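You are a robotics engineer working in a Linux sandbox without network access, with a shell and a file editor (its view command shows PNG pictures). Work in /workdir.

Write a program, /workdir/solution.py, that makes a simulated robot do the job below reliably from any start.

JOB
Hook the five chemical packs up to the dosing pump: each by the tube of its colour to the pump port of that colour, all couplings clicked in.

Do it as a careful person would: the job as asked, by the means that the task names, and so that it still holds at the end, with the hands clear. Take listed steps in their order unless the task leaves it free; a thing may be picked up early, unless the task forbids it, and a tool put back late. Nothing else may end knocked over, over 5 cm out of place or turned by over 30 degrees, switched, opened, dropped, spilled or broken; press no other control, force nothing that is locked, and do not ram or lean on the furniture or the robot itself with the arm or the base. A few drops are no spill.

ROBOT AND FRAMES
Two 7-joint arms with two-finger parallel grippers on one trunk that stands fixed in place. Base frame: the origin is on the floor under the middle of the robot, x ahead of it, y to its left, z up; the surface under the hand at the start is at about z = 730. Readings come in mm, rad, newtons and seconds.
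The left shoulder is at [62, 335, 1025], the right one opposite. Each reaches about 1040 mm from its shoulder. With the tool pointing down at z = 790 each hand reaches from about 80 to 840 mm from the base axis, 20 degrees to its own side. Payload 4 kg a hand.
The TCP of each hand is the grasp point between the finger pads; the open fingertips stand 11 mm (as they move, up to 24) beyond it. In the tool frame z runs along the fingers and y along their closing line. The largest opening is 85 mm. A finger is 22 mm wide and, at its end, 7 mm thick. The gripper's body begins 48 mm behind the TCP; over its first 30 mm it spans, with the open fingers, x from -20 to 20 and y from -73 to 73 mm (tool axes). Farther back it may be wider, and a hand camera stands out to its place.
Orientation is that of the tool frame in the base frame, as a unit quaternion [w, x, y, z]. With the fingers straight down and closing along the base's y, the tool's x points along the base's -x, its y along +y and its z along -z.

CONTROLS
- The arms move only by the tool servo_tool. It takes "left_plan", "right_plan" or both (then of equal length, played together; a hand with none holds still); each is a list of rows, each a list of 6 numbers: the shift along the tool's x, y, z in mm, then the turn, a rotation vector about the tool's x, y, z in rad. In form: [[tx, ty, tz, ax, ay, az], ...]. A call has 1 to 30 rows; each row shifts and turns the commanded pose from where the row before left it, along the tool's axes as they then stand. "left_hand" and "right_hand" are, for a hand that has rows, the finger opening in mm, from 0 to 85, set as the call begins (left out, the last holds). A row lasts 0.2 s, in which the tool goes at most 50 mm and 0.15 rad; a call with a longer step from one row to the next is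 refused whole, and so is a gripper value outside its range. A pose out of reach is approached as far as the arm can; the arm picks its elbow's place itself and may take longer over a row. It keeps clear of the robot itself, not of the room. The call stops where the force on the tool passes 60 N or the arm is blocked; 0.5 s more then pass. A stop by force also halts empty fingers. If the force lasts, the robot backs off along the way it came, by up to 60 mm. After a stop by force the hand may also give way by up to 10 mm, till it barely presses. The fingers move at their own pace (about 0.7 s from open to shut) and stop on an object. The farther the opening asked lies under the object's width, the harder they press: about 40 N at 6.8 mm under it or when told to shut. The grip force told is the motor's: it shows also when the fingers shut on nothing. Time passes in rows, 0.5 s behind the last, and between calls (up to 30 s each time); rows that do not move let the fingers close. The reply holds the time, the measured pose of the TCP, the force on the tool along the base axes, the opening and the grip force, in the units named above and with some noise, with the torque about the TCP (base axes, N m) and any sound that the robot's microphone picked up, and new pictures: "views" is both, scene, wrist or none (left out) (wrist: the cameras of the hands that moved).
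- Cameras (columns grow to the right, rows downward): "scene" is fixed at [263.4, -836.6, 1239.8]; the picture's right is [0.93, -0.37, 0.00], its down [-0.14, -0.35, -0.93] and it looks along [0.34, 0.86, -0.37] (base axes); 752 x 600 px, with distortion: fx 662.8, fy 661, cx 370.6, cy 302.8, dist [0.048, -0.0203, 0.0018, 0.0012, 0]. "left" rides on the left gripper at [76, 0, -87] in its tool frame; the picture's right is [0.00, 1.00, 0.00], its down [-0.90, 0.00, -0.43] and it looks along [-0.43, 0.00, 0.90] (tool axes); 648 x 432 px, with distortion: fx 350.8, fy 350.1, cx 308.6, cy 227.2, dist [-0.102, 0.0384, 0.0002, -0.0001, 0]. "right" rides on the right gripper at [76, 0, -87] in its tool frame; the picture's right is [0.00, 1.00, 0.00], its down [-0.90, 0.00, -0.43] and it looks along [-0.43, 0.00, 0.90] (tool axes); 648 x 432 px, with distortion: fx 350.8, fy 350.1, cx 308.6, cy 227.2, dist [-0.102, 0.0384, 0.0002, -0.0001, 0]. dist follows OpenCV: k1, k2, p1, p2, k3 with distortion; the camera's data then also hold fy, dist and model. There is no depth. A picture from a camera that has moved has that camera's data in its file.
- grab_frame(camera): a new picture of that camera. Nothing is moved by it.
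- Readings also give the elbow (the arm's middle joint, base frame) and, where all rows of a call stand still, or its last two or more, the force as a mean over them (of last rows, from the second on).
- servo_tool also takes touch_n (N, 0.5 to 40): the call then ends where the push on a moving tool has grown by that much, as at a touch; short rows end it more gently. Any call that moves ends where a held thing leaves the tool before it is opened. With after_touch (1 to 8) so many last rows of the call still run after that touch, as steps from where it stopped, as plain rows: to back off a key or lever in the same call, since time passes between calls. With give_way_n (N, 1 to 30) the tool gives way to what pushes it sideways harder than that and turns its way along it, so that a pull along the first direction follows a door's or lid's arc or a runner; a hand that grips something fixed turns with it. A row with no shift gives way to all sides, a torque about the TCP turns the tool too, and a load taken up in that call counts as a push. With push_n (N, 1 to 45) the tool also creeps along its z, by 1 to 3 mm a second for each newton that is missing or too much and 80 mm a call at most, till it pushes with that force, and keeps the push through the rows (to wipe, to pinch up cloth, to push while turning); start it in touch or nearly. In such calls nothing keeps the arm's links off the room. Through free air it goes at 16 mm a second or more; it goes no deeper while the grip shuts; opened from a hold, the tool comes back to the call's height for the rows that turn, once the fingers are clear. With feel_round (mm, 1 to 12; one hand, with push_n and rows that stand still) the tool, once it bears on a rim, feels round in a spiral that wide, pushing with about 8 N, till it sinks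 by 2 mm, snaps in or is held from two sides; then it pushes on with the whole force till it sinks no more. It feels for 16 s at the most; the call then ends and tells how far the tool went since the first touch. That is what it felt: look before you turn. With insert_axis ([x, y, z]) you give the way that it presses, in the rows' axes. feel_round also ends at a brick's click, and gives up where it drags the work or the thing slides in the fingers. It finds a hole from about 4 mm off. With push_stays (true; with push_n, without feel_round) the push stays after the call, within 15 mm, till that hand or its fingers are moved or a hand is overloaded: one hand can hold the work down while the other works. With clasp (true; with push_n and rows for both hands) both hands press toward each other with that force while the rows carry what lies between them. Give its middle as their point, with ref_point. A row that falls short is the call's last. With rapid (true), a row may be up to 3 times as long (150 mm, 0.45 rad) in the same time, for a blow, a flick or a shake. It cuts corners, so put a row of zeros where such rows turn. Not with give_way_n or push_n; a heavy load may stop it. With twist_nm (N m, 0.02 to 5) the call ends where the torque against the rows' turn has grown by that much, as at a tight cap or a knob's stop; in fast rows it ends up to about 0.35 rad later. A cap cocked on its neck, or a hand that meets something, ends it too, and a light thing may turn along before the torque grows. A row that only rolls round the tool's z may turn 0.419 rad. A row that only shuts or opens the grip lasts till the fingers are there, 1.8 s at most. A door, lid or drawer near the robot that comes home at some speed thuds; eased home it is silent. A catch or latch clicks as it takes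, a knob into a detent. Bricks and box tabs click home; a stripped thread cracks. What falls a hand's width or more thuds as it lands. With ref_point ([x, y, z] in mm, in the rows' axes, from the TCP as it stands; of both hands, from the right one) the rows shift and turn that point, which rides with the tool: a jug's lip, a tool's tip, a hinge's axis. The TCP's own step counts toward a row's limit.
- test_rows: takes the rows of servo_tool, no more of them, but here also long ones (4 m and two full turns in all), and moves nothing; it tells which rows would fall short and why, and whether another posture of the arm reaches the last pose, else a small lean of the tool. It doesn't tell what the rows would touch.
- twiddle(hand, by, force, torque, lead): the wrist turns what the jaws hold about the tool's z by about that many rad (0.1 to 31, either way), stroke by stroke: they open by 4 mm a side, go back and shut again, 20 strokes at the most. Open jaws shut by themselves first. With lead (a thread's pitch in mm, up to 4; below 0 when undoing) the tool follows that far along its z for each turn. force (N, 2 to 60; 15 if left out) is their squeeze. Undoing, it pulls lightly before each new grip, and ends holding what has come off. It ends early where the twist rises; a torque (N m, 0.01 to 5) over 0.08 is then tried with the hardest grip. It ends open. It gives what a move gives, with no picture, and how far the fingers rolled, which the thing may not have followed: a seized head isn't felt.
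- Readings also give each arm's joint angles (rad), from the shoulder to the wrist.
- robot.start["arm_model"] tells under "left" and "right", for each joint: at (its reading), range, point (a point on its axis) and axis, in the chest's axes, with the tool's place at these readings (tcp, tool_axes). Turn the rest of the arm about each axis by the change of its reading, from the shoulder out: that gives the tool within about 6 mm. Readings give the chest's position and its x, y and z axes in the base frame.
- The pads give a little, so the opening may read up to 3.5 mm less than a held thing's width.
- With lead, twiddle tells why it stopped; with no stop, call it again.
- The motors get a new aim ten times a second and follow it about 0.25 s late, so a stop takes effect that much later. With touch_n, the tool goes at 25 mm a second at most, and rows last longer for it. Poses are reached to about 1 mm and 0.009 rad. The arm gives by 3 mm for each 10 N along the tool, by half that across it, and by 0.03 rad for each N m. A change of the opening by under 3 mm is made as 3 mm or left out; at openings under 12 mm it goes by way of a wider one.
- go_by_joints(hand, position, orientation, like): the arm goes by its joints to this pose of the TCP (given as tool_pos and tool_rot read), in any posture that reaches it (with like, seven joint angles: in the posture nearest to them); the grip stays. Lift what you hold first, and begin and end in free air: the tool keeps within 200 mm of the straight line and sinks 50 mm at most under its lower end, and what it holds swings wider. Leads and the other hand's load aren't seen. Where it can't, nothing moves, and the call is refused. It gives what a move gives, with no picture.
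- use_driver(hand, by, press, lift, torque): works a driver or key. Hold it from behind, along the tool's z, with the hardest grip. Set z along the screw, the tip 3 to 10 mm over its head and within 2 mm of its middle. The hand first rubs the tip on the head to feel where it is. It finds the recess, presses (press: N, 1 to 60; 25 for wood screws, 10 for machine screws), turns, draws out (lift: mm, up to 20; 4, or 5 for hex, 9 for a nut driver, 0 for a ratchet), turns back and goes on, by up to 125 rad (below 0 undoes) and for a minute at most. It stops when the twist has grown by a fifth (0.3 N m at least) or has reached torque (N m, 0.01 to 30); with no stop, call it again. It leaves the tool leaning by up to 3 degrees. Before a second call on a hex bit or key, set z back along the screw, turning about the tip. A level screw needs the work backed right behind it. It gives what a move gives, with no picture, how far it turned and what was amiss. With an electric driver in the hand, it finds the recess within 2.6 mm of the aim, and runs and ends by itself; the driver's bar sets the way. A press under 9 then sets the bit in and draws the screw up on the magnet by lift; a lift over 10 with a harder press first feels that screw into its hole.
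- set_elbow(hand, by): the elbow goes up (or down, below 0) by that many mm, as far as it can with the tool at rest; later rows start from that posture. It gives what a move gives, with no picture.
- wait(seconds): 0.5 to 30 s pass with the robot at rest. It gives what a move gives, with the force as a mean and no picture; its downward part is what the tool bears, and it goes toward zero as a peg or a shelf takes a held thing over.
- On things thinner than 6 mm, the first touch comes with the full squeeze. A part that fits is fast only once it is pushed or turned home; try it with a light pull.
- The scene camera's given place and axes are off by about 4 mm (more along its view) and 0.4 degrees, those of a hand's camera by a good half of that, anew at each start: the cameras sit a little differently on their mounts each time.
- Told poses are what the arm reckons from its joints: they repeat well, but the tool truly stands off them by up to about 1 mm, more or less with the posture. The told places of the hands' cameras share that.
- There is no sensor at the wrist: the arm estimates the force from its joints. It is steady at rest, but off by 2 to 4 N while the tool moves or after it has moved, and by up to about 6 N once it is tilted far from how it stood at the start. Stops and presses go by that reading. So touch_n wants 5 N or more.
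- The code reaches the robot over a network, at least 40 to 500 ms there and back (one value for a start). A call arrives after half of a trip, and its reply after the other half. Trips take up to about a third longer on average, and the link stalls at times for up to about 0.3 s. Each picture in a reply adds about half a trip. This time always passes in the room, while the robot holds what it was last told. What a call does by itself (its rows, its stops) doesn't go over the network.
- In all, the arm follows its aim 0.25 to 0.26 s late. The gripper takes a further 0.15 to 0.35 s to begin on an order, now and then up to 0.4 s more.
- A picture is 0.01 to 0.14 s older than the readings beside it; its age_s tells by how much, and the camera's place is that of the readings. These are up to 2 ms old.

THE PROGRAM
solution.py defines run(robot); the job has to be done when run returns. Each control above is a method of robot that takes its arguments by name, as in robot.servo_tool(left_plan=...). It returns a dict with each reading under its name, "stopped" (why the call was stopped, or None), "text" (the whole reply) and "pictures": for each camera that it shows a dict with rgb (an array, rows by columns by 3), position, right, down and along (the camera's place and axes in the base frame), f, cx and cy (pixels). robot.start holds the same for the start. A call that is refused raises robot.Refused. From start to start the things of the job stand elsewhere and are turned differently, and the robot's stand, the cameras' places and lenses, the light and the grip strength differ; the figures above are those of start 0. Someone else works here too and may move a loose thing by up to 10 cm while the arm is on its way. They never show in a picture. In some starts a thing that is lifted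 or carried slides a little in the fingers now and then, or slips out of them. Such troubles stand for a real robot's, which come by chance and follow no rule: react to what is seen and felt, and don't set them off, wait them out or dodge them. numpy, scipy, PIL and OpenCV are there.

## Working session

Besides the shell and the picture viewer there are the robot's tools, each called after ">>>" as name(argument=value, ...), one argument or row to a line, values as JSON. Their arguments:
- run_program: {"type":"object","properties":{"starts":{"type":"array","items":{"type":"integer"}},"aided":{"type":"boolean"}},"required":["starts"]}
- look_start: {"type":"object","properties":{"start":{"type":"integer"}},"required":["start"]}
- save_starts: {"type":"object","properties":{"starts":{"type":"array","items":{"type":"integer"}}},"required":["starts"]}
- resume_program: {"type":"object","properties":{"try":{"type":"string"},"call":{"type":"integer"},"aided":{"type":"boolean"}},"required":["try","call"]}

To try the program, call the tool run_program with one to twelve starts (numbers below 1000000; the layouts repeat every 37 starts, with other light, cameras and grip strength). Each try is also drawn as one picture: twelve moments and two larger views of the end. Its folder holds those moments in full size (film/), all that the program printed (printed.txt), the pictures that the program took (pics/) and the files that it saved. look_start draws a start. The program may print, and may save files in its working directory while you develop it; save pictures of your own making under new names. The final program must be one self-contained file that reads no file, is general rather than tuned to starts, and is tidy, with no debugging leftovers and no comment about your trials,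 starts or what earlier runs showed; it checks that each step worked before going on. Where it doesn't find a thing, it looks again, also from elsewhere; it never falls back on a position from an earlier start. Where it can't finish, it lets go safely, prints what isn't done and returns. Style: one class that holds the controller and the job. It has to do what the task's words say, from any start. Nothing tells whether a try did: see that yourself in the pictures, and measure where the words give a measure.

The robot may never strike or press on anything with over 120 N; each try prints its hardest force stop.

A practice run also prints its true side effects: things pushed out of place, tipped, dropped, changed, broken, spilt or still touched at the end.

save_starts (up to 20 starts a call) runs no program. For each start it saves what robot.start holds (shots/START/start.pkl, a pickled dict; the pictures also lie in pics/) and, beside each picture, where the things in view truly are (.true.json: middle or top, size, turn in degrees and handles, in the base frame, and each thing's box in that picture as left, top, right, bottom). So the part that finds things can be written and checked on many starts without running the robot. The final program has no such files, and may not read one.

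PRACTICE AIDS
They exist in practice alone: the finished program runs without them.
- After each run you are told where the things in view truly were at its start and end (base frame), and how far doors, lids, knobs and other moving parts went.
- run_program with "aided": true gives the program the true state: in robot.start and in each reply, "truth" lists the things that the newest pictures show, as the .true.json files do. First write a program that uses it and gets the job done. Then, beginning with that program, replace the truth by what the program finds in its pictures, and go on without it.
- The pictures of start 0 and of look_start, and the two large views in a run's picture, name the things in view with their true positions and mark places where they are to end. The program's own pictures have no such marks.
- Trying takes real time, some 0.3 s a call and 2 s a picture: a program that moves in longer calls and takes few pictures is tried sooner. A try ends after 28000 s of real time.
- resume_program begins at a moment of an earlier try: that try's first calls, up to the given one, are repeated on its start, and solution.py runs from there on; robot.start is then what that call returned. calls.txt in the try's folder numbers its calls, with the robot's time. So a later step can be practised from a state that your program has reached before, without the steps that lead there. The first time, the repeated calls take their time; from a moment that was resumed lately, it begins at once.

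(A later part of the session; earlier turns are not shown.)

```bash
cd /workdir/dev; cat p0_head.py p1_see.py
```

```text
"""Hooks five chemical packs up to a dosing pump, each by the tube of its colour.

The hand cameras find the ports and the loose couplings. One coupling at a time is
picked up, lined up with its port by sight and pushed home until it clicks. A coupling
that is covered, hemmed in or out of reach is first laid down in a better place.
Lengths are in mm, angles in rad, forces in N, all in the base frame unless noted.
"""
import itertools
import math
from types import SimpleNamespace as Record

import cv2
import numpy as np
from scipy.optimize import least_squares
from scipy.spatial.transform import Rotation

SIDES = {"left": 1, "right": -1}
UP = np.array([0.0, 0.0, 1.0])
TABLE = 730.0

# Colour: hue, and how far it may stray, in degrees.
HUES = {"red": (0, 16), "yellow": (53, 18), "green": (135, 28), "blue": (217, 22), "purple": (271, 24)}

# The parts of a coupling as (place along the axis from the body's middle, radius) at both ends.
BODY = ((-12.0, 8.1), (12.0, 8.1))
BOOT = ((-22.5, 4.5), (-12.0, 5.7))
STUB = ((-30.0, 3.1), (-22.5, 3.1))
NOSE, BODY_WIDTH, TUBE_WIDTH = 12.0, 15.0, 6.0
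LYING = TABLE + 7.5
TUBE_SPAN = 400.0

# A port is a hole in a white disc in a coloured ring, on the upright front of a box.
PORT_HEIGHT = TABLE + 45.0
HOLE_RADIUS, DISC_RADIUS, RING_RADIUS = 3.5, 9.6, 18.0
# Box: width, depth, height, and how far its knobs stand out.
BOXES = {"pump": (300.0, 110.0, 170.0, 10.0), "pack": (88.0, 112.0, 160.0, 0.0)}

# The map of the table: its corner, cell size and cell counts along x and y.
MAP_CORNER, CELL, MAP_SHAPE = np.array([230.0, -720.0]), 1.5, (420, 960)

# The gripper, in the tool frame.
FINGER_TIP, FINGER_HALF_WIDTH, FINGER_THICKNESS = 24.0, 11.0, 8.0
HAND_BALLS = np.array([(0, -14, 12, 13), (0, 14, 12, 13), (0, -30, -25, 16), (0, 30, -25, 16), (0, -50, -62, 22),
                       (0, 50, -62, 22), (0, 0, -110, 45), (0, 0, -180, 50), (81, 0, -97, 32)], float)
TILT, TILT_RANGE = math.radians(24), np.radians([12, 32])
MOUNT_PLAY = np.array([2.5, 2.5, 2.5, 0.004, 0.004, 0.004])

# The left arm; the right one mirrors it. In its rest posture the wrist can turn far both ways.
SHOULDER, HAND_LENGTH = np.array([60.0, 335.0, 1025.0]), 309.5
WRIST_REACH, WRIST_TURN = (265.0, 700.0), math.radians(105)
REST, REST_TILT = np.array([430.0, 480.0, 1080.0]), math.radians(10)
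REST_JOINTS = [-1.53, 0.52, -1.7, 1.67, -2.59, -1.38, -0.21]
CARRY_HEIGHT, OVERHEAD = TABLE + 112.0, TABLE + 165.0

# Views of the row of ports: mm beside the pump, yaw and tilt in degrees, distance.
ROW_VIEWS = ((200, 0, 28, 290), (160, -35, 22, 230), (260, 35, 22, 230), (200, 0, 5, 250), (150, 0, 32, 150))
# Views of one port with a coupling in the hand: how far before, beside and above it.
PORT_VIEWS = ((50, 60, 50), (110, 0, 150), (70, -70, 60), (130, 110, 110))
# Shifts of the view of the table, for when something was not found.
SURVEY_SHIFTS = ((0, 0), (-60, 80), (20, -60), (-110, 0))
# The pushes at a port, until one clicks: how far beside and above its middle, and how hard.
PUSHES = ((0, 0, 28), (0, 2, 35), (0, -2.5, 35), (0, 4, 35))
MOST_STEPS = 45


def unit(vector):
    return vector / np.linalg.norm(vector, axis=-1, keepdims=True)


def wrap(angle):
    return (angle + np.pi) % (2 * np.pi) - np.pi


def ramp(value, low, high):
    """Goes from 0 at low to 1 at high."""
    return np.clip((value - low) / (high - low), 0.0, 1.0)


def heading(yaw, pitch=0.0):
    return np.array([math.cos(yaw) * math.cos(pitch), math.sin(yaw) * math.cos(pitch), math.sin(pitch)])


def turn(axis, angle):
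    return Rotation.from_euler(axis, angle).as_matrix()


def attitude(yaw, tilt, roll=0.0):
    """Tool axes with the fingers tilted from straight down toward the heading, then rolled about it."""
    return turn("z", yaw) @ turn("x", roll) @ turn("y", -tilt) @ np.diag([-1.0, 1.0, -1.0])


def backed(pose, distance):
    """A tool pose drawn back along the fingers."""
    return pose[0] - distance * pose[1][:, 2], pose[1]


def mounted(view, mount):
    """A view with its camera shifted and turned on the hand by a correction in the tool frame."""
    swing = view.tool @ Rotation.from_rotvec(mount[3:]).as_matrix() @ view.tool.T
    return Record(**{**vars(view), "pos": view.pos + view.tool @ mount[:3], "axes": view.axes @ swing.T})


def project(view, points):
    """Pixels of points in the base frame."""
    local = (np.asarray(points) - view.pos) @ view.axes.T
    depth = np.maximum(local[..., 2], 1.0)
    x, y = (np.clip(local[..., i] / depth, -3.0, 3.0) for i in (0, 1))
    k1, k2, p1, p2, k3 = view.dist
    square = np.minimum(x * x + y * y, 2.0)
    gain = 1 + square * (k1 + square * (k2 + square * k3))
    u = x * gain + 2 * p1 * x * y + p2 * (square + 2 * x * x)
    v = y * gain + 2 * p2 * x * y + p1 * (square + 2 * y * y)
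    return np.stack([u, v], -1) * np.diag(view.lens)[:2] + view.lens[:2, 2]


def rays(view, pixels):
    """Unit sight lines through pixels."""
    flat = cv2.undistortPointsIter(np.asarray(pixels, float).reshape(-1, 1, 2), view.lens, view.dist,
                                   None, None, (cv2.TERM_CRITERIA_COUNT, 12, 0)).reshape(-1, 2)
    return unit(np.c_[flat, np.ones(len(flat))] @ view.axes)


def at_height(view, pixels, height):
    """Where the sight lines through pixels come down to a height."""
    lines = rays(view, pixels)
    return view.pos + lines * ((height - view.pos[2]) / np.minimum(lines[:, 2:], -1e-3))


def sample(image, pixels):
    """Values of an image at an array of pixels, zero outside it."""
    grid = np.asarray(pixels, np.float32)
    flat = grid.reshape(-1, grid.shape[-2], 2)
    return cv2.remap(image, flat, None, cv2.INTER_LINEAR).reshape(grid.shape[:-1])


def paint(image, pixels, value):
    """Fills the convex hull of some pixels."""
    cv2.fillConvexPoly(image, cv2.convexHull(np.round(pixels).astype(np.int32)), value)


def pixels_within(view, outline):
    """Rows and columns of the pixels in the convex hull of an outline."""
    mask = np.zeros(view.value.shape, np.uint8)
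    paint(mask, outline, 1)
    return np.nonzero(mask)


def prism(centre, axis, ends):
    """Corners of an eight-sided part of a coupling."""
    across = unit(np.cross(UP, axis))
    angles = (np.arange(8)[:, None] + 0.5) * np.pi / 4
    ring = np.cos(angles) * across + np.sin(angles) * np.cross(axis, across)
    return np.vstack([centre + along * axis + radius * ring for along, radius in ends])


def resting(pitch):
    """The height of the middle of a coupling that touches the table."""
    return LYING + NOSE * (math.hypot(math.sin(pitch), 0.02) - 0.02)


def coverage(outline, pixels):
    """How much of each pixel lies in the convex hull of an outline, with a soft edge."""
    corners = outline[cv2.convexHull(outline.astype(np.float32), returnPoints=False)[:, 0]]
    edges = np.roll(corners, -1, 0) - corners
    normals = np.c_[edges[:, 1], -edges[:, 0]] / (np.linalg.norm(edges, axis=1, keepdims=True) + 1e-9)
    outside = (pixels @ normals.T - (corners * normals).sum(1)).max(1)
    return 0.5 - 0.5 * np.tanh(outside / 1.2)


def cells(points):
    """Map pixels (column, row) of points on the table."""
    return ((np.asarray(points)[..., :2] - MAP_CORNER) / CELL)[..., ::-1]


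def patch(alongs, acrosses):
    """A grid of (along, across) offsets."""
    return np.array(list(itertools.product(alongs, acrosses)), float)


def placed(centre, yaw, offsets):
    """Points on the table at (along, across) offsets from a centre with a heading."""
    return np.asarray(centre)[..., None, :2] + offsets @ turn("z", yaw)[:2, :2].T


class Setback(Exception):
    """A step did not work out; the job goes on from a fresh look."""


class Hookup:
    """The robot's controller and the job."""

    def __init__(self, robot):
        self.robot = robot
        self.state = robot.start
        self.mount = {hand: np.zeros(6) for hand in SIDES}
        self.ports = {}
        self.plugged = set()
        self.tried = []
        self.holding = None
        self.heard = ""
        self.bare, self.tints = None, None
        rows, columns = np.indices(MAP_SHAPE)
        self.grid = np.dstack([MAP_CORNER[0] + rows * CELL, MAP_CORNER[1] + columns * CELL,
                               np.full(MAP_SHAPE, TABLE + 5.0)])

    # ------------------------------------------------------------------ pictures

    def pose(self, hand):
        w, x, y, z = self.state[hand + "_tool_rot"]
        return np.array(self.state[hand + "_tool_pos"], float), Rotation.from_quat([x, y, z, w]).as_matrix()

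    def width(self, hand):
        return self.state[hand + "_gripper_width"]

    def look(self, hand):
        return self.read(hand, self.robot.grab_frame(camera=hand)["pictures"][hand])

    def read(self, hand, picture):
        """A hand camera's picture, balanced on the grey table and split into the five colours."""
        rgb = cv2.GaussianBlur(picture["rgb"].astype(np.float32), (0, 0), 0.5)
        some = rgb[::4, ::4].reshape(-1, 3)
        grey = some[(some.max(1) > 70) & (some.min(1) > 0.7 * some.max(1))]
        if len(grey):
            rgb /= np.median(grey, 0)
        hue, saturation, value = cv2.split(cv2.cvtColor(rgb, cv2.COLOR_RGB2HSV))
        vivid = ramp(saturation, 0.15, 0.55) * ramp(saturation * value, 0.04, 0.10)
        tints = {name: vivid * ramp(np.abs((hue - middle + 180) % 360 - 180), spread + 6, spread - 4)
                 for name, (middle, spread) in HUES.items()}
        tcp, tool = self.pose(hand)
        left, _, right = np.linalg.svd(np.array([picture["right"], picture["down"], picture["along"]], float))
        view = Record(hand=hand, tcp=tcp, tool=tool, axes=left @ right, dist=np.array(picture["dist"], float),
                      pos=np.array(picture["position"], float),
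                      lens=np.array([[picture["f"], 0, picture["cx"]], [0, picture["fy"], picture["cy"]], [0, 0, 1]]),
                      value=value, saturation=saturation, tints=tints, tinted=sum(tints.values()))
        view = mounted(view, self.mount[hand])
        view.clear = self.unhidden(view, self.width(hand))
        return view

    @staticmethod
    def unhidden(view, opening):
        """Mask of the pixels that the hand's own fingers leave free."""
        mask = np.ones(view.value.shape, np.float32)
        inner, tip = opening / 2, FINGER_TIP - 13.0 * (opening / 85.0) ** 2.5
        pad = ((tip, 11.5, inner, inner + 8), (tip - 14, 11.5, inner, inner + 16), (tip - 45, 11.5, inner, inner + 20))
        links = ((tip - 38, 20.0, inner + 2, inner + 30), (-60.0, 20.0, max(inner - 4, 9.0), 80.0))
        for side, part in itertools.product((-1, 1), (pad, links)):
            corners = np.array([(x, side * y, z) for z, half, *ys in part for x in (-half, half) for y in ys])
            paint(mask, project(view, view.tcp + corners @ view.tool.T), 0)
        return mask

    # ------------------------------------------------------------------ ports

    @staticmethod
    def on_face(view, lines, pos, yaw):
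        """Where sight lines meet a box's front, as (across, up) from its port."""
        normal = heading(yaw)
        spots = view.pos + lines * ((pos - view.pos) @ normal / np.maximum(lines @ normal, 1e-3))[:, None] - pos
        return spots @ heading(yaw + np.pi / 2), spots[:, 2]

    def fit_port(self, view, colour, pos, yaw):
        """Fits a port's ring to the picture. Gives the port's place and heading, and the misfit."""
        blur = 1.3 * np.linalg.norm(pos - view.pos) / view.lens[0, 0]
        outline = project(view, prism(pos, heading(yaw), ((0.0, RING_RADIUS + 5.0),)))
        rows, columns = pixels_within(view, outline)
        seen = view.tints[colour][rows, columns]
        weight = view.clear[rows, columns] * ramp(view.tinted[rows, columns] - seen, 0.5, 0.2)
        if weight.sum() < 100:
            return pos, yaw, 1.0
        lines = rays(view, np.c_[columns, rows])

        def misses(guess):
            radius = np.hypot(*self.on_face(view, lines, pos + (guess[0], guess[1], 0), guess[2]))
            ring = (np.tanh((radius - DISC_RADIUS) / blur) - np.tanh((radius - RING_RADIUS) / blur)) / 2
            return np.r_[(ring - seen) * weight, 3.0 * (guess[2] - yaw)]

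        fit = least_squares(misses, (0.0, 0.0, yaw), x_scale=(1, 1, 0.05), loss="soft_l1", f_scale=0.3, max_nfev=20)
        return pos + (fit.x[0], fit.x[1], 0), fit.x[2], np.abs(fit.fun[:-1]).sum() / weight.sum()

    def find_ports(self, view):
        """Notes and gives every open port that the picture shows: a dark spot in white in a coloured ring."""
        found = {}
        smooth = cv2.GaussianBlur(view.value, (0, 0), 0.8)
        dip = cv2.GaussianBlur(cv2.morphologyEx(smooth, cv2.MORPH_BLACKHAT, np.ones((19, 19))), (0, 0), 1.5)
        rows, columns = np.nonzero((dip == cv2.dilate(dip, np.ones((5, 5)))) & (dip > 0.12) & (view.tinted < 0.6))
        if not len(rows):
            return found
        spots = at_height(view, np.c_[columns, rows], PORT_HEIGHT)
        spots = spots[np.linalg.norm(spots - view.pos, axis=1) < 750]
        if not len(spots):
            return found
        angles = np.arange(12) * np.pi / 6
        circle = np.c_[0 * angles, np.cos(angles), np.sin(angles)]
        ring, disc, rim = (project(view, spots[:, None] + radius * circle) for radius in (13.8, 6.0, 22.0))
        inside = sample(view.clear, ring).mean(1) > 0.95
        for colour, tint in view.tints.items():
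            match = sample(tint, ring).mean(1) - sample(tint, disc).mean(1) - sample(tint, rim).mean(1)
            for spot in spots[inside & (match > 0.4)]:
                pos, yaw, misfit = self.fit_port(view, colour, spot, 0.0)
                if misfit < 0.15:
                    border = project(view, pos + patch((-35, 35), (-15, 0, 15)) @ [heading(yaw + np.pi / 2), UP])
                    shown = sample(view.clear, border) > 0.9
                    if shown.sum() >= 2:
                        kind = "pack" if sample(tint, border)[shown].mean() > 0.4 else "pump"
                        self.note_port((colour, kind), pos, yaw, np.linalg.norm(pos - view.pos))
                        found[colour, kind] = pos
        self.plugged -= set(found)
        return found

    def find_hole(self, view, port):
        """Corrects a port's place by its dark hole, seen from close by."""
        pos = port.pos
        for _ in range(3):
            rows, columns = pixels_within(view, project(view, prism(pos, heading(port.yaw), ((0.0, 6.5),))))
            value = view.value[rows, columns]
            if len(value) < 30 or value.min() > 0.4 * value.max():
                return False
            dark = ramp(value, 0.6 * np.percentile(value, 75), 0.3 * np.percentile(value, 75))
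            pos = at_height(view, np.c_[columns, rows].T @ dark / dark.sum(), PORT_HEIGHT)[0]
        across = heading(port.yaw + np.pi / 2)
        port.pos = port.pos + across * ((pos - port.pos) @ across)
        return True

    def note_port(self, key, pos, yaw, distance):
        """Keeps the nearest sighting of a port, or a new one if the box has moved."""
        old = self.ports.get(key)
        moved = old is not None and np.linalg.norm(pos - old.pos) > 4.0 + 0.02 * distance
        if moved and key[1] == "pump":
            for (_, kind), port in list(self.ports.items()):
                if kind == "pump" and port is not old:
                    port.pos, port.distance = port.pos + pos - old.pos, np.inf
        if old is None or moved or distance < max(1.2 * old.distance, 300.0):
            self.ports[key] = Record(pos=pos, yaw=yaw, distance=distance)

    def boxes(self):
        """The pump and the packs as (middle of the front at port height, heading, measures)."""
        found = [(port.pos, port.yaw, BOXES["pack"]) for (_, kind), port in self.ports.items() if kind == "pack"]
        row = np.array([port.pos for (_, kind), port in self.ports.items() if kind == "pump"])
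        if len(row) > 1:
            found.append((row.mean(0), -math.atan(np.polyfit(row[:, 1], row[:, 0], 1)[0]), BOXES["pump"]))
        return found

    # ------------------------------------------------------------------ couplings

    def chart(self, view):
        """Lays a picture out on the map of the table."""
        clear = view.clear.copy()
        for front, yaw, (width, depth, height, _) in self.boxes():
            foot = placed(front, yaw, patch((-3, depth), (-width / 2 - 2, width / 2 + 2)))
            paint(clear, project(view, [(*xy, z) for xy in foot for z in (TABLE, TABLE + height)]), 0)
        for key in self.plugged:
            port = self.ports[key]
            paint(clear, project(view, prism(port.pos, heading(port.yaw), ((-38.0, 10.0), (0.0, 14.0)))), 0)
        pixels = project(view, self.grid)
        seen = sample(clear, pixels)
        neutral = ramp(view.saturation, 0.3, 0.15)
        return Record(seen=seen > 0.9, steep=-unit(self.grid - view.pos)[..., 2],
                      tints={name: sample(tint, pixels) * seen for name, tint in view.tints.items()},
                      white=sample(neutral * ramp(view.value, 0.9, 1.25), pixels) * seen,
                      bare=sample(neutral * ramp(view.value, 0.3, 0.5), pixels) * seen)

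    @staticmethod
    def draw_coupling(view, pixels, centre, axis):
        """How much of each pixel is a coupling's body, its white boot and the first bit of its tube."""
        body, boot, stub = (coverage(project(view, prism(centre, axis, part)), pixels) for part in (BODY, BOOT, STUB))
        if (view.pos - centre) @ axis < BOOT[1][0]:
            return body * (1 - boot), boot * (1 - stub), stub
        return body, boot * (1 - body), stub * (1 - boot)

    def fit_coupling(self, views, colour, guess, stiffness=(1.5, 30.0)):
        """Fits a coupling's place, yaw and pitch to pictures. The stiffness holds it on the table, and level."""
        for _ in range(2):
            windows = []
            for view in views:
                outline = prism(guess[:3], heading(*guess[3:]), ((-27.0, 8.0), (-12.0, 12.5), (17.0, 12.5)))
                rows, columns = pixels_within(view, project(view, outline))
                seen = view.tints[colour][rows, columns]
                weight = view.clear[rows, columns] * ramp(view.tinted[rows, columns] - seen, 0.4, 0.15)
                if weight.sum() < 60:
                    return None
                windows.append((view, np.c_[columns, rows].astype(float), seen, weight / math.sqrt(len(seen) / 600)))

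            def misses(pose):
                errors = [[stiffness[0] * (pose[2] - resting(pose[4])), stiffness[1] * pose[4]]]
                for view, pixels, seen, weight in windows:
                    body, _, stub = self.draw_coupling(view, pixels, pose[:3], heading(*pose[3:]))
                    errors.append((np.maximum(body, stub) - seen) * weight)
                return np.concatenate(errors)

            guess = least_squares(misses, guess, x_scale=(1, 1, 1, 0.05, 0.05), loss="soft_l1", f_scale=0.3,
                                  max_nfev=12, xtol=1e-5, ftol=1e-3).x
        view, pixels, seen, weight = windows[-1]
        body, boot, stub = self.draw_coupling(view, pixels, guess[:3], heading(*guess[3:]))

        def mean(values, part):
            return float((values * part * weight).sum() / ((part * weight).sum() + 1e-6))

        ground = 1 - np.clip(body + boot + stub, 0, 1)
        value, saturation, tinted = (sample(layer, pixels) for layer in (view.value, view.saturation, view.tinted))
        core = ramp(boot, 0.7, 0.9)
        score = (mean(ramp(seen, 0.3, 0.7), ramp(body, 0.6, 0.8)) - 0.8 * mean(seen, ramp(ground, 0.8, 1.0))
                 - mean(saturation, core) + 0.25 * ramp(mean(value, core) / (mean(value, ground) + 1e-6), 1.0, 1.5)
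                 + 0.3 * ramp((tinted * stub).sum() / (stub.sum() + 1e-6), 0.0, 0.5))
        return Record(colour=colour, centre=guess[:3], yaw=wrap(guess[3]), pitch=guess[4], score=score, view=view,
                      steep=-unit(guess[:3] - view.pos)[2])

    def fit_closely(self, views, coupling):
        """Fits a coupling to two pictures, which also shows whether it lies on something."""
        closer = self.fit_coupling(views, coupling.colour, np.r_[coupling.centre, coupling.yaw, 0.0], (0.15, 2.0))
        if closer and closer.centre[2] < resting(closer.pitch) + 3.8:
            closer = self.fit_coupling(views, coupling.colour, np.r_[closer.centre, closer.yaw, closer.pitch], (15.0, 2.0))
        if not closer or closer.score < 0.7 or np.linalg.norm((closer.centre - coupling.centre)[:2]) > 15:
            raise Setback("the coupling is not where it was")
        return closer

    def find_couplings(self, view, chart, colour, near=None):
        """The loose couplings of a colour in a picture, the clearest first."""
        own = chart.tints[colour]
        filled = np.maximum(own, 0.5 * sum(chart.tints.values()))
        blobs = (cv2.blur(filled, (9, 9)) > 0.6) & (cv2.blur(own, (15, 15)) > 0.25)
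        blobs &= cv2.blur(chart.bare, (51, 51)) > 0.25
        if near is not None:
            blobs &= np.linalg.norm(self.grid[..., :2] - near[:2], axis=2) < 130
        spots = self.grid[blobs][::1 + blobs.sum() // 6000]
        if not len(spots):
            return []
        body = patch(range(-9, 10, 3), (-5, -2.5, 0, 2.5, 5))
        boot = patch((-15.5, -17.5, -19.5), (-2, 0, 2))
        stub = patch((-27, -30, -33), (-1.5, 0, 1.5))
        around = np.vstack([patch(range(-18, 13, 6), (-12.5, 12.5)), patch((19, 22), (-6, 0, 6))])
        yaws = np.arange(32) * np.pi / 16
        terms = ((filled, body, 1.0), (own, body, 0.5), (own, boot, -0.7), (chart.white, boot, 0.5),
                 (filled, stub, 0.3), (own, around, -1.0))
        match = np.array([sum(gain * sample(layer, cells(placed(spots, yaw, part))).mean(1)
                              for layer, part, gain in terms) for yaw in yaws])
        best = match.max(0)
        found = []
        for _ in range(4):
            index = best.argmax()
            if best[index] < 1.05:
                break
            best[np.linalg.norm(spots - spots[index], axis=1) < 13] = 0
            likeliest = yaws[match[:, index].argmax()]
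            for yaw in (likeliest, likeliest + np.pi):
                coupling = self.fit_coupling([view], colour, np.r_[spots[index, :2], LYING, yaw, 0.0])
                if coupling and coupling.score > 1.0:
                    found.append(coupling)
                if not coupling or not 0.8 < coupling.score < 1.3:
                    break
        return self.distinct(sorted(found, key=lambda coupling: -coupling.score))

    @staticmethod
    def distinct(couplings):
        """Drops each sighting of a coupling but the first."""
        kept = []
        for coupling in couplings:
            coupling.boot = coupling.centre - 17.0 * heading(coupling.yaw)
            if all(np.linalg.norm(coupling.centre - other.centre) > 13 and np.linalg.norm(coupling.boot - other.boot) > 9
                   for other in kept):
                kept.append(coupling)
        return kept
```

```bash
cd /workdir/dev; cat p2_move.py p3_job.py
```

```text
    # ------------------------------------------------------------------ moving

    def servo(self, hand, rows, opening=None, **options):
        """Plays rows until they end or something stops them. Tells why it stopped, if it did."""
        if opening is not None:
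            options[hand + "_hand"] = opening
        for first in range(0, len(rows), 30):
            self.state = self.robot.servo_tool(**{hand + "_plan": rows[first:first + 30]}, **options)
            self.heard += str(self.state.get("heard", ""))
            if self.state["stopped"]:
                break
        return self.state["stopped"]

    def rows(self, hand, way, step):
        """Rows that take the tool straight from pose to pose."""
        pos, axes = self.pose(hand)
        rows = []
        for goal, goal_axes in way:
            spin = Rotation.from_matrix(axes.T @ goal_axes).as_rotvec()
            count = math.ceil(max(np.linalg.norm(goal - pos) / step, np.linalg.norm(spin) / 0.12, 1))
            for _ in range(count):
                rows.append([*((goal - pos) @ axes / count).tolist(), *(spin / count).tolist()])
                axes = axes @ Rotation.from_rotvec(spin / count).as_matrix()
            pos = goal
        return rows

    def move(self, hand, way, step=45.0, opening=None):
        """Moves through free air."""
        stop = self.servo(hand, self.rows(hand, way, step), opening)
        if stop or np.linalg.norm(self.pose(hand)[0] - way[-1][0]) > 15:
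            raise Setback(stop or "the arm fell short")

    def feel(self, hand, goal, force, step=2.0):
        """Moves slowly to a pose. Tells whether it met that force on the way."""
        return bool(self.servo(hand, self.rows(hand, [goal], step), touch_n=force))

    def set_fingers(self, hand, opening):
        self.servo(hand, [[0.0] * 6] * 4, opening)
        return self.width(hand)

    def rest(self, hand):
        """Brings an empty hand to its place beside the work."""
        place, axes = REST * (1, SIDES[hand], 1), attitude(0.0, REST_TILT)
        if np.linalg.norm(self.pose(hand)[0] - place) > 15:
            self.move(hand, [(place, axes)])
        joints = np.array(self.state[hand + "_joint angles"])
        if np.abs(joints - REST_JOINTS).max() > 0.7:
            x, y, z, w = Rotation.from_matrix(axes).as_quat().tolist()
            self.state = self.robot.go_by_joints(hand=hand, position=place.tolist(), orientation=[w, x, y, z],
                                                 like=REST_JOINTS)

    def withdraw(self, hand):
        """Takes an empty hand back along its fingers and up, clear of the boxes."""
        pos, axes = self.pose(hand)
        if pos[2] < OVERHEAD - 10:
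            pos, axes = backed((pos, axes), max(0.0, 110.0 - max(0.0, pos[2] - PORT_HEIGHT)))
            self.move(hand, [(pos, axes), (np.array([min(pos[0], self.row()[0] - 90), pos[1], OVERHEAD]), axes)], 30.0)

    @staticmethod
    def reaches(hand, *poses):
        shoulder = SHOULDER * (1, SIDES[hand], 1)
        return all(WRIST_REACH[0] < np.linalg.norm(pos - HAND_LENGTH * axes[:, 2] - shoulder) < WRIST_REACH[1]
                   for pos, axes in poses)

    def clearance(self, *poses):
        """How far the hand keeps from the boxes and the plugged couplings."""
        balls = np.vstack([pos + HAND_BALLS[:, :3] @ axes.T for pos, axes in poses])
        gaps = [np.full(len(balls), 100.0)]
        for front, yaw, (width, depth, height, knobs) in self.boxes():
            local = (balls - front) @ turn("z", yaw)
            top = TABLE + height - PORT_HEIGHT
            for low, high in (((0, -width / 2, -top), (depth, width / 2, top)), ((-knobs, -width / 2, 40), (0, width / 2, 90))):
                gaps.append(np.linalg.norm(local - np.clip(local, low, high), axis=1))
        for key, out in itertools.product(self.plugged, (12.0, 30.0)):
            port = self.ports[key]
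            gaps.append(np.linalg.norm(balls - port.pos + out * heading(port.yaw), axis=1) - 9.0)
        return (np.min(gaps, 0) - np.tile(HAND_BALLS[:, 3], len(poses))).min()

    # ------------------------------------------------------------------ looking around

    def row(self):
        """The x of the boxes' fronts and the y of the pump; until they are seen, straight ahead."""
        pump = [port.pos for (_, kind), port in self.ports.items() if kind == "pump"]
        if not pump:
            return 650.0, 0.0
        return np.median([port.pos[0] for port in self.ports.values()]), np.mean(pump, 0)[1]

    def view_row(self, hand, aside, yaw, tilt, distance):
        """A picture of the ports on the hand's side of the pump."""
        face, middle = self.row()
        axes = attitude(math.radians(yaw) * SIDES[hand], math.radians(tilt))
        self.move(hand, [backed((np.array([face, middle + SIDES[hand] * aside, PORT_HEIGHT]), axes), distance)], opening=85)
        return self.look(hand)

    def calibrate(self, hand):
        """Finds how a camera sits on its mount by seeing the same ports from several sides."""
        views, sightings = [], []
        for stand in ROW_VIEWS:
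            views.append(self.view_row(hand, *stand))
            sightings += [(views[-1], key, pos) for key, pos in self.find_ports(views[-1]).items()]
        places = {key: pos[:2] for _, key, pos in sightings}

        def misses(guess):
            place = dict(zip(places, guess[6:].reshape(-1, 2)))
            errors = [project(mounted(view, guess[:6]), (*place[key], PORT_HEIGHT)) - project(view, pos)
                      for view, key, pos in sightings]
            return np.concatenate([*errors, 0.5 * guess[:6] / MOUNT_PLAY])

        self.mount[hand] = least_squares(misses, np.concatenate([np.zeros(6), *places.values()]),
                                         x_scale="jac", loss="soft_l1").x[:6]
        for key in places:
            del self.ports[key]
        for view in views:
            self.find_ports(mounted(view, self.mount[hand]))

    def open_ports(self, colour):
        """The ports of a colour that still want a coupling, from right to left."""
        keys = [key for key in self.ports if key[0] == colour and key not in self.plugged]
        return sorted(keys, key=lambda key: self.ports[key].pos[1])

    def survey(self, shift):
        """Maps the table from above with both cameras. Gives the loose couplings."""
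        face, middle = self.row()
        views = []
        for hand in sorted(SIDES, key=lambda hand: SIDES[hand] * self.pose(hand)[0][1]):
            place = np.array([min(face - 170, 540) + shift[0], middle + SIDES[hand] * (240 + shift[1]), 1050])
            self.move(hand, [(place, attitude(0.0, math.radians(-10)))], opening=85)
            views.append(self.look(hand))
            self.find_ports(views[-1])
        charts = [self.chart(view) for view in views]
        self.bare = np.maximum(*(chart.bare for chart in charts))
        first = charts[0].steep * charts[0].seen > charts[1].steep * charts[1].seen
        self.tints = {colour: np.where(first, *(chart.tints[colour] for chart in charts)) for colour in HUES}
        loose = []
        for colour in HUES:
            wanted = len(self.open_ports(colour))
            if wanted:
                found = [each for view, chart in zip(views, charts) for each in self.find_couplings(view, chart, colour)]
                found = self.distinct(sorted(found, key=lambda coupling: -coupling.score - coupling.steep))
                loose += sorted(found, key=lambda coupling: -coupling.score)[:wanted]
        return loose

    def look_closer(self, hold):
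        """Finds a coupling again from just above the place to be taken, following it if it has been moved."""
        hand, coupling, point = hold.hand, hold.coupling, hold.point
        for _ in range(3):
            x = min(0.75 * point[0] + 0.25 * coupling.centre[0], self.row()[0] - 30)
            poses = [(np.array([x - back, point[1] + SIDES[hand] * aside, OVERHEAD]), attitude(0.0, REST_TILT))
                     for back, aside in ((20, 0), (30, 30), (40, 60), (50, 100))]
            self.move(hand, [next((pose for pose in poses if self.reaches(hand, pose)), poses[-1])], opening=85)
            view = self.look(hand)
            self.find_ports(view)
            found = self.find_couplings(view, self.chart(view), coupling.colour, coupling.centre)
            if not found:
                break
            before, coupling = coupling, min(found, key=lambda other: np.linalg.norm(other.centre - coupling.centre))
            point = coupling.centre
            if np.linalg.norm(coupling.centre - before.centre) < 25:
                return coupling
        raise Setback("the coupling is not where it was")

    # ------------------------------------------------------------------ choosing

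    @staticmethod
    def follow_tube(coupling):
        """Places and headings along the tube behind a coupling, 10 mm apart."""
        view, yaw = coupling.view, coupling.yaw
        point = np.r_[(coupling.centre - 25.0 * heading(yaw))[:2], TABLE + 4.5]
        trail = []
        for _ in range(18):
            yaws = yaw + np.linspace(-0.45, 0.45, 19)
            ahead = point - np.arange(4, 18, 2)[:, None] * np.array([heading(each) for each in yaws])[:, None]
            pixels = project(view, ahead)
            match = (sample(view.tints[coupling.colour], pixels) + sample(view.tinted, pixels)).mean(1) / 2
            best = (match - 0.3 * (yaws - yaw) ** 2).argmax()
            if match[best] < 0.35:
                break
            yaw = yaws[best]
            point = point - 10.0 * heading(yaw)
            trail.append((point, yaw))
        return [(point, (yaw + next_yaw) / 2) for (point, yaw), (_, next_yaw) in zip(trail, trail[1:])]

    @staticmethod
    def finger_pose(point, yaw, tilt):
        """The tool's pose with the fingertips round a point and just clear of what it lies on."""
        axes = attitude(yaw, tilt)
        tip = np.r_[point[:2], max(TABLE, point[2] - 10.0) + 1.2 + FINGER_HALF_WIDTH * math.sin(tilt)]
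        return tip - FINGER_TIP * axes[:, 2], axes

    def holds(self, hand, coupling):
        """The ways to get at a coupling, each with a cost.

        Only a tilted hold on its body can plug it in. An upright hold on its body or its tube moves it.
        A comb slides the open fingers along its tube to push away what lies on it or beside it.
        """
        view, axis = coupling.view, heading(coupling.yaw, coupling.pitch)
        others = view.tinted.copy()
        paint(others, project(view, prism(coupling.centre, axis, ((-24.0, 6.0), (-13.5, 10.0), (13.5, 10.0)))), 0)
        trail = self.follow_tube(coupling)
        ways = [(kind, [(coupling.centre + along * axis, coupling.yaw)], cost + extra)
                for along, extra in ((-2.0, 0.0), (-6.0, 0.5)) for kind, cost in (("tilted", 0.0), ("upright", 3.0))]
        for index in range(1, len(trail)):
            past = [(coupling.centre + along * axis, coupling.yaw) for along in (-12.0, 16.0)]
            ways += [("tube", [trail[index]], 4.0 + 0.15 * index), ("comb", trail[index::-2] + past, 2.5 + 0.1 * index)]
        found = []
        for (kind, path, cost), flip in itertools.product(ways, (0.0, np.pi)):
            (point, yaw), tilt = path[0], TILT * (kind == "tilted")
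            if (flip and tilt) or any(abs(wrap(each + flip)) > WRIST_TURN for _, each in path):
                continue
            poses = [self.finger_pose(place * (1, 1, kind != "comb"), each + flip, tilt) for place, each in path]
            swept = [backed(pose, back) for pose in (poses[0], poses[-1]) for back in (0.0, 30.0, 60.0, 110.0)]
            if not self.reaches(hand, *swept) or self.clearance(*swept) < (30.0 if kind == "comb" else 3.0):
                continue
            width = TUBE_WIDTH if kind in ("tube", "comb") else BODY_WIDTH
            foreign = sample(view.tinted - view.tints[coupling.colour],
                             project(view, point + np.arange(-12, 13, 3)[:, None] * heading(yaw))).mean()
            for gap, extra in ((9.0, 0.0),) if kind == "comb" else ((6.5, 0.0), (4.5, 0.2), (2.8, 0.6)):
                across = np.linspace(width / 2 + 3.0, width / 2 + gap + FINGER_THICKNESS + 0.5, 8)
                spots = placed(point, yaw, patch(np.linspace(-12.0, 12.0, 9), np.r_[-across, across]))
                pixels = project(view, np.c_[spots, np.full(len(spots), TABLE + 6.0)])
                crowding = sample(others, pixels).mean() + 0.5 * foreign + 0.2 * (1 - sample(view.clear, pixels).mean())
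                found.append(Record(hand=hand, coupling=coupling, kind=kind, point=point, yaw=wrap(yaw + flip), tilt=tilt,
                                    poses=poses, width=width, opening=width + 2 * gap,
                                    cost=cost + extra + 40.0 * crowding + 0.2 * abs(wrap(yaw + flip))))
        return found

    def serves(self, hand, key):
        """Whether a hand reaches a port."""
        port = self.ports[key]
        axes = attitude(port.yaw, TILT)
        return self.reaches(hand, *((port.pos + shift - FINGER_TIP * axes[:, 2], axes) for shift in ((10, 0, 0), (-90, 0, 50))))

    def best_hold(self, hand, coupling, key):
        """The cheapest hold, counting against each how often its kind has been tried here."""
        holds, serves = self.holds(hand, coupling), self.serves(hand, key)
        for hold in holds:
            hold.key, hold.direct = key, hold.kind == "tilted" and serves
            hold.cost += (0.0 if serves else 2.0) + sum(
                2.5 for old in self.tried if (old.kind, old.coupling.colour) == (hold.kind, coupling.colour)
                and np.linalg.norm(old.coupling.centre - coupling.centre) < 30)
        return min(holds, key=lambda hold: hold.cost, default=None)

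    def burial(self, colour, couplings):
        """How many of some couplings the tube of a colour is likely to cover once it hangs from both its ports."""
        ends = [port.pos for key, port in self.ports.items() if key[0] == colour]
        share = np.linspace(0.0, 1.0, 41)[:, None]
        sag = np.interp(abs(share - 0.5), (0.0, 0.1, 0.47, 0.5), (215.0, 200.0, 70.0, 30.0))
        loop = ends[0] + share * (ends[-1] - ends[0]) - sag * (1, 0, 0)
        return sum(math.exp(-(np.linalg.norm((loop - each.centre)[:, :2], axis=1).min() / 45.0) ** 2) for each in couplings)

    def order_costs(self, loose):
        """For each tube, the fewest couplings that get covered from here on if it is the next one."""
        tubes = {colour: [each for each in loose if each.colour == colour] for colour in HUES}
        tubes = {colour: ends for colour, ends in tubes.items() if ends}
        risk = {(first, later): self.burial(first, tubes[later]) for first, later in itertools.permutations(tubes, 2)}
        costs = {}
        for order in itertools.permutations(tubes):
            total = sum(risk[pair] for pair in itertools.combinations(order, 2))
            costs[order[0] if order else None] = min(total, costs.get(order[0] if order else None, np.inf))
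        return costs

    def choose(self, loose):
        """The next hold: on a free coupling, sparing the others, and without twisting its tube."""
        order = self.order_costs(loose)
        choices = []
        for coupling in loose:
            keys = self.open_ports(coupling.colour)
            mate = next((other for other in loose if other.colour == coupling.colour and other is not coupling), None)
            if mate:
                leftmost = coupling.centre[1] > mate.centre[1]
                key = keys[int(leftmost)]
                cost = 3.0 + (6.0 if (self.ports[key].pos[1] > mate.centre[1]) != leftmost else 0.0)
            else:
                key = min(keys, key=lambda key: abs(self.ports[key].pos[1] - coupling.centre[1]))
                cost = 8.0 * (len(keys) - 1)
            cost += 7.0 * order[coupling.colour] + sum(old.coupling.colour == coupling.colour for old in self.tried[-4:])
            holds = [self.best_hold(hand, coupling, key) for hand in SIDES]
            choices += [(cost + hold.cost - 0.001 * SIDES[hold.hand] * self.ports[key].pos[1], hold) for hold in holds if hold]
        if not choices:
            raise Setback("no loose coupling is in sight and in reach")
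        return min(choices, key=lambda choice: choice[0])[1]

    def free_spot(self, hold):
        """The pose in which to lay a held coupling on bare table, where a hand that serves its port can take it."""
        coupling, key, port = hold.coupling, hold.key, self.ports[hold.key]
        free = cv2.blur(np.maximum(self.bare, 0.7 * self.tints[coupling.colour]), (45, 55))
        face, middle = self.row()
        spots = np.array([(face - back, middle + aside, LYING) for back in range(80, 250, 10) for aside in range(-360, 430, 10)])
        travel = np.linalg.norm(spots - coupling.centre, axis=1)
        costs = (-30.0 * sample(free, cells(spots - (8, 0, 0))) + 0.006 * travel + 3.0 * (travel < 45)
                 + 0.004 * np.linalg.norm(spots - port.pos, axis=1))
        anchors = [self.ports[other].pos for other in self.plugged if other[0] == coupling.colour]
        yaw = np.clip(hold.yaw - coupling.yaw, -WRIST_TURN, WRIST_TURN)
        swing = turn("z", yaw - hold.yaw)
        for spot in spots[costs.argsort()]:
            pose = self.finger_pose(np.r_[(spot + swing @ (hold.point - coupling.centre))[:2], TABLE], yaw, hold.tilt)
            again = self.finger_pose(spot, 0.0, TILT)
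            takers = [hand for hand in SIDES if self.serves(hand, key) and self.reaches(
                hand, *(backed((again[0] + (0, aside, 0), again[1]), distance) for aside in (-40, 40) for distance in (0, 110)))]
            if (takers and self.reaches(hold.hand, pose, backed(pose, 110.0)) and self.clearance(pose, again) > 15.0
                    and all(np.linalg.norm(spot - anchor) < TUBE_SPAN for anchor in anchors)):
                return pose
        raise Setback("there is no free place on the table")

    # ------------------------------------------------------------------ handling

    def reach_down(self, hand, pose, leeway):
        """Lowers the open fingers to a pose, or to just above what stops them within some leeway."""
        self.move(hand, [backed(pose, 24.0)], 15.0)
        if self.feel(hand, pose, 6.0, 4.0):
            pos, axes = self.pose(hand)
            if pos[2] - pose[0][2] > leeway:
                raise Setback("something is under the fingers")
            self.move(hand, [(pos + 1.0 * UP, axes)])

    def comb(self, hold):
        """Slides the open fingers along the tube and past the coupling, and spreads them there."""
        hand = hold.hand
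        self.move(hand, [backed(hold.poses[0], 110.0), backed(hold.poses[0], 40.0)], 30.0, hold.opening)
        self.reach_down(hand, hold.poses[0], 3.0)
        self.servo(hand, self.rows(hand, hold.poses[1:], 5.0), touch_n=10.0)
        self.set_fingers(hand, 42.0)
        self.withdraw(hand)

    def take(self, hold):
        """Closes the fingers on a coupling or its tube, and notes how the coupling lies in the hand."""
        hand, coupling, pose = hold.hand, hold.coupling, hold.poses[0]
        self.move(hand, [backed(pose, 110.0), backed(pose, 40.0)], 30.0, hold.opening)
        if hold.tilt:
            along = (hold.point - coupling.centre) @ heading(coupling.yaw)
            coupling = self.fit_closely([coupling.view, self.look(hand)], coupling)
            hold.point, hold.yaw = coupling.centre + along * heading(coupling.yaw, coupling.pitch), coupling.yaw
            pose = self.finger_pose(hold.point, hold.yaw, np.clip(TILT + coupling.pitch, *TILT_RANGE))
        self.reach_down(hand, pose, 7.0 if hold.width == BODY_WIDTH else 3.0)
        self.holding, hold.coupling = hold, coupling
        self.set_fingers(hand, 0.0)
        self.check_grip()
        pos, axes = self.pose(hand)
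        hold.centre = (coupling.centre - pos) @ axes * (1, 0, 1)
        hold.lean = math.asin(-axes[2, 0]) - coupling.pitch
        view = self.look(hand)
        between = project(view, pos + patch(range(-10, 15, 2), (-0.4 * hold.width, 0, 0.4 * hold.width)) @ axes.T[:2] + 19.0 * axes[:, 2])
        own, tinted = (sample(layer, between).mean() for layer in (view.tints[coupling.colour], view.tinted))
        print("   between", round(own, 2), round(tinted - own, 2))
        if tinted - own > 0.15:
            raise Setback("another tube is between the fingers")

    def check_grip(self):
        hold = self.holding
        if not -3.5 < self.width(hold.hand) - hold.width < 1.5:
            raise Setback("the fingers do not hold what they should")

    def carry(self, goal):
        """Lifts what the hand holds and brings it over the other tubes to a pose."""
        hold = self.holding
        pos, axes = self.pose(hold.hand)
        way = []
        if hold.width == TUBE_WIDTH and pos[2] < PORT_HEIGHT:
            pos = pos + 15.0 * UP + 40.0 * unit((hold.point - hold.coupling.centre) * (1, 1, 0))
            way.append((pos, axes))
        pos = backed((pos, axes), max(0.0, CARRY_HEIGHT - pos[2]) / -axes[2, 2])[0]
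        lane = min(self.row()[0], self.ports[hold.key].pos[0]) - 100.0
        start, end = (np.array([min(each[0], lane), each[1], pos[2]]) for each in (pos, goal[0]))
        way += [(pos, axes), (start, axes)]
        arc = (start + end) / 2 + min(90.0, 0.25 * abs(end[1] - start[1])) * UP, attitude(0.0, hold.tilt)
        if abs(end[1] - start[1]) > 200.0 and self.reaches(hold.hand, arc):
            way.append(arc)
        way += [(end, goal[1]), goal]
        self.move(hold.hand, way, 28.0)
        self.check_grip()

    def lay_down(self, pose):
        hand = self.holding.hand
        self.carry(backed(pose, 35.0))
        self.feel(hand, pose, 6.0, 4.0)
        self.let_go()

    def let_go(self):
        hold, self.holding = self.holding, None
        self.set_fingers(hold.hand, max(hold.width, self.width(hold.hand)) + 11.0)
        self.withdraw(hold.hand)

    def facing(self, port, gap, aside=0.0, above=0.0):
        """The tool's pose that points the held coupling at a port, with its body a gap away from it."""
        axes = attitude(port.yaw, self.holding.lean)
        centre = port.pos + turn("z", port.yaw) @ (-NOSE - gap, aside, above)
        return centre - axes @ self.holding.centre, axes

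    def line_up(self, key):
        """Carries the held coupling to a port and sights the port, first from beside it and then between the fingers."""
        hand = self.holding.hand
        side = math.copysign(1.0, self.pose(hand)[0][1] - self.ports[key].pos[1])
        for gap, aside, above in PORT_VIEWS:
            pose = self.facing(self.ports[key], gap, side * aside, above)
            if self.reaches(hand, pose):
                self.carry(pose)
                if key in self.find_ports(self.look(hand)):
                    break
        else:
            raise Setback("the port is not to be seen")
        port = self.ports[key]
        self.move(hand, [self.facing(port, 56.0, 0.0, 40.0), self.facing(port, 56.0), self.facing(port, 38.0)], 15.0)
        self.check_grip()
        self.find_hole(self.look(hand), port)

    def push_home(self, key, aside, above, force):
        """Pushes the held coupling at its port. Tells whether it is fast there; if not, it is drawn back."""
        hand, port = self.holding.hand, self.ports[key]
        for gap in (25.0, 15.0):
            self.move(hand, [self.facing(port, gap, aside, above)], 5.0)
        self.heard = ""
        self.feel(hand, self.facing(port, -40.0, aside, above), force)
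        pos, axes = self.pose(hand)
        gap = (port.pos - pos - axes @ self.holding.centre) @ heading(port.yaw) - NOSE
        self.note_port(key, port.pos - min(gap, 0.0) * heading(port.yaw), port.yaw, 0.0)
        return "snap" in self.heard or self.feel(hand, (pos - 30.0 * heading(port.yaw), axes), 15.0, 4.0)

    def plug(self, key):
        for push in PUSHES:
            self.line_up(key)
            if self.push_home(key, *push):
                self.plugged.add(key)
                self.let_go()
                return
        raise Setback("the coupling does not go in")

    # ------------------------------------------------------------------ the job

    def advance(self, hold):
        """Plugs one coupling in, lays it down in a better place or frees it."""
        hand = hold.hand
        self.rest(next(other for other in SIDES if other != hand))
        try:
            closer = self.best_hold(hand, self.look_closer(hold), hold.key)
            if not closer:
                raise Setback("the coupling is out of reach")
            hold = closer
            if hold.kind == "comb":
                self.comb(hold)
            elif hold.direct:
                self.take(hold)
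                self.plug(hold.key)
                return
            else:
                spot = self.free_spot(hold)
                self.take(hold)
                self.lay_down(spot)
                return
            self.tried.append(hold)
        except Setback:
            self.tried.append(hold)
            self.recover(hand)
            raise

    def recover(self, hand):
        """Lays down whatever the hand still holds and takes it clear."""
        hold = self.holding
        if hold and self.pose(hand)[0][2] > PORT_HEIGHT and self.width(hand) > 2.0:
            try:
                self.lay_down(self.free_spot(hold))
            except Setback:
                self.feel(hand, (self.pose(hand)[0] * (1, 1, 0) + (TABLE + 30.0) * UP, self.pose(hand)[1]), 6.0, 5.0)
        if self.holding:
            self.let_go()
        self.withdraw(hand)

    def missing(self):
        return [key for key in itertools.product(HUES, BOXES) if key not in self.plugged]

    def work(self):
        for hand in SIDES:
            self.find_ports(self.read(hand, self.state["pictures"][hand]))
        for hand in SIDES:
            self.rest(hand)
        for hand in SIDES:
            self.calibrate(hand)
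            self.rest(hand)
        setbacks = 0
        for _ in range(MOST_STEPS):
            if not self.missing():
                break
            try:
                self.advance(self.choose(self.survey(SURVEY_SHIFTS[setbacks % len(SURVEY_SHIFTS)])))
                setbacks = 0
            except Setback as setback:
                print("Trying again:", setback)
                setbacks += 1
                if setbacks > 8:
                    break
        for hand in sorted(SIDES, key=lambda hand: SIDES[hand] * self.pose(hand)[0][1]):
            self.rest(hand)
        for colour, kind in self.missing():
            print(f"Not done: the {colour} tube is not plugged into the {kind}.")


def run(robot):
    Hookup(robot).work()
```

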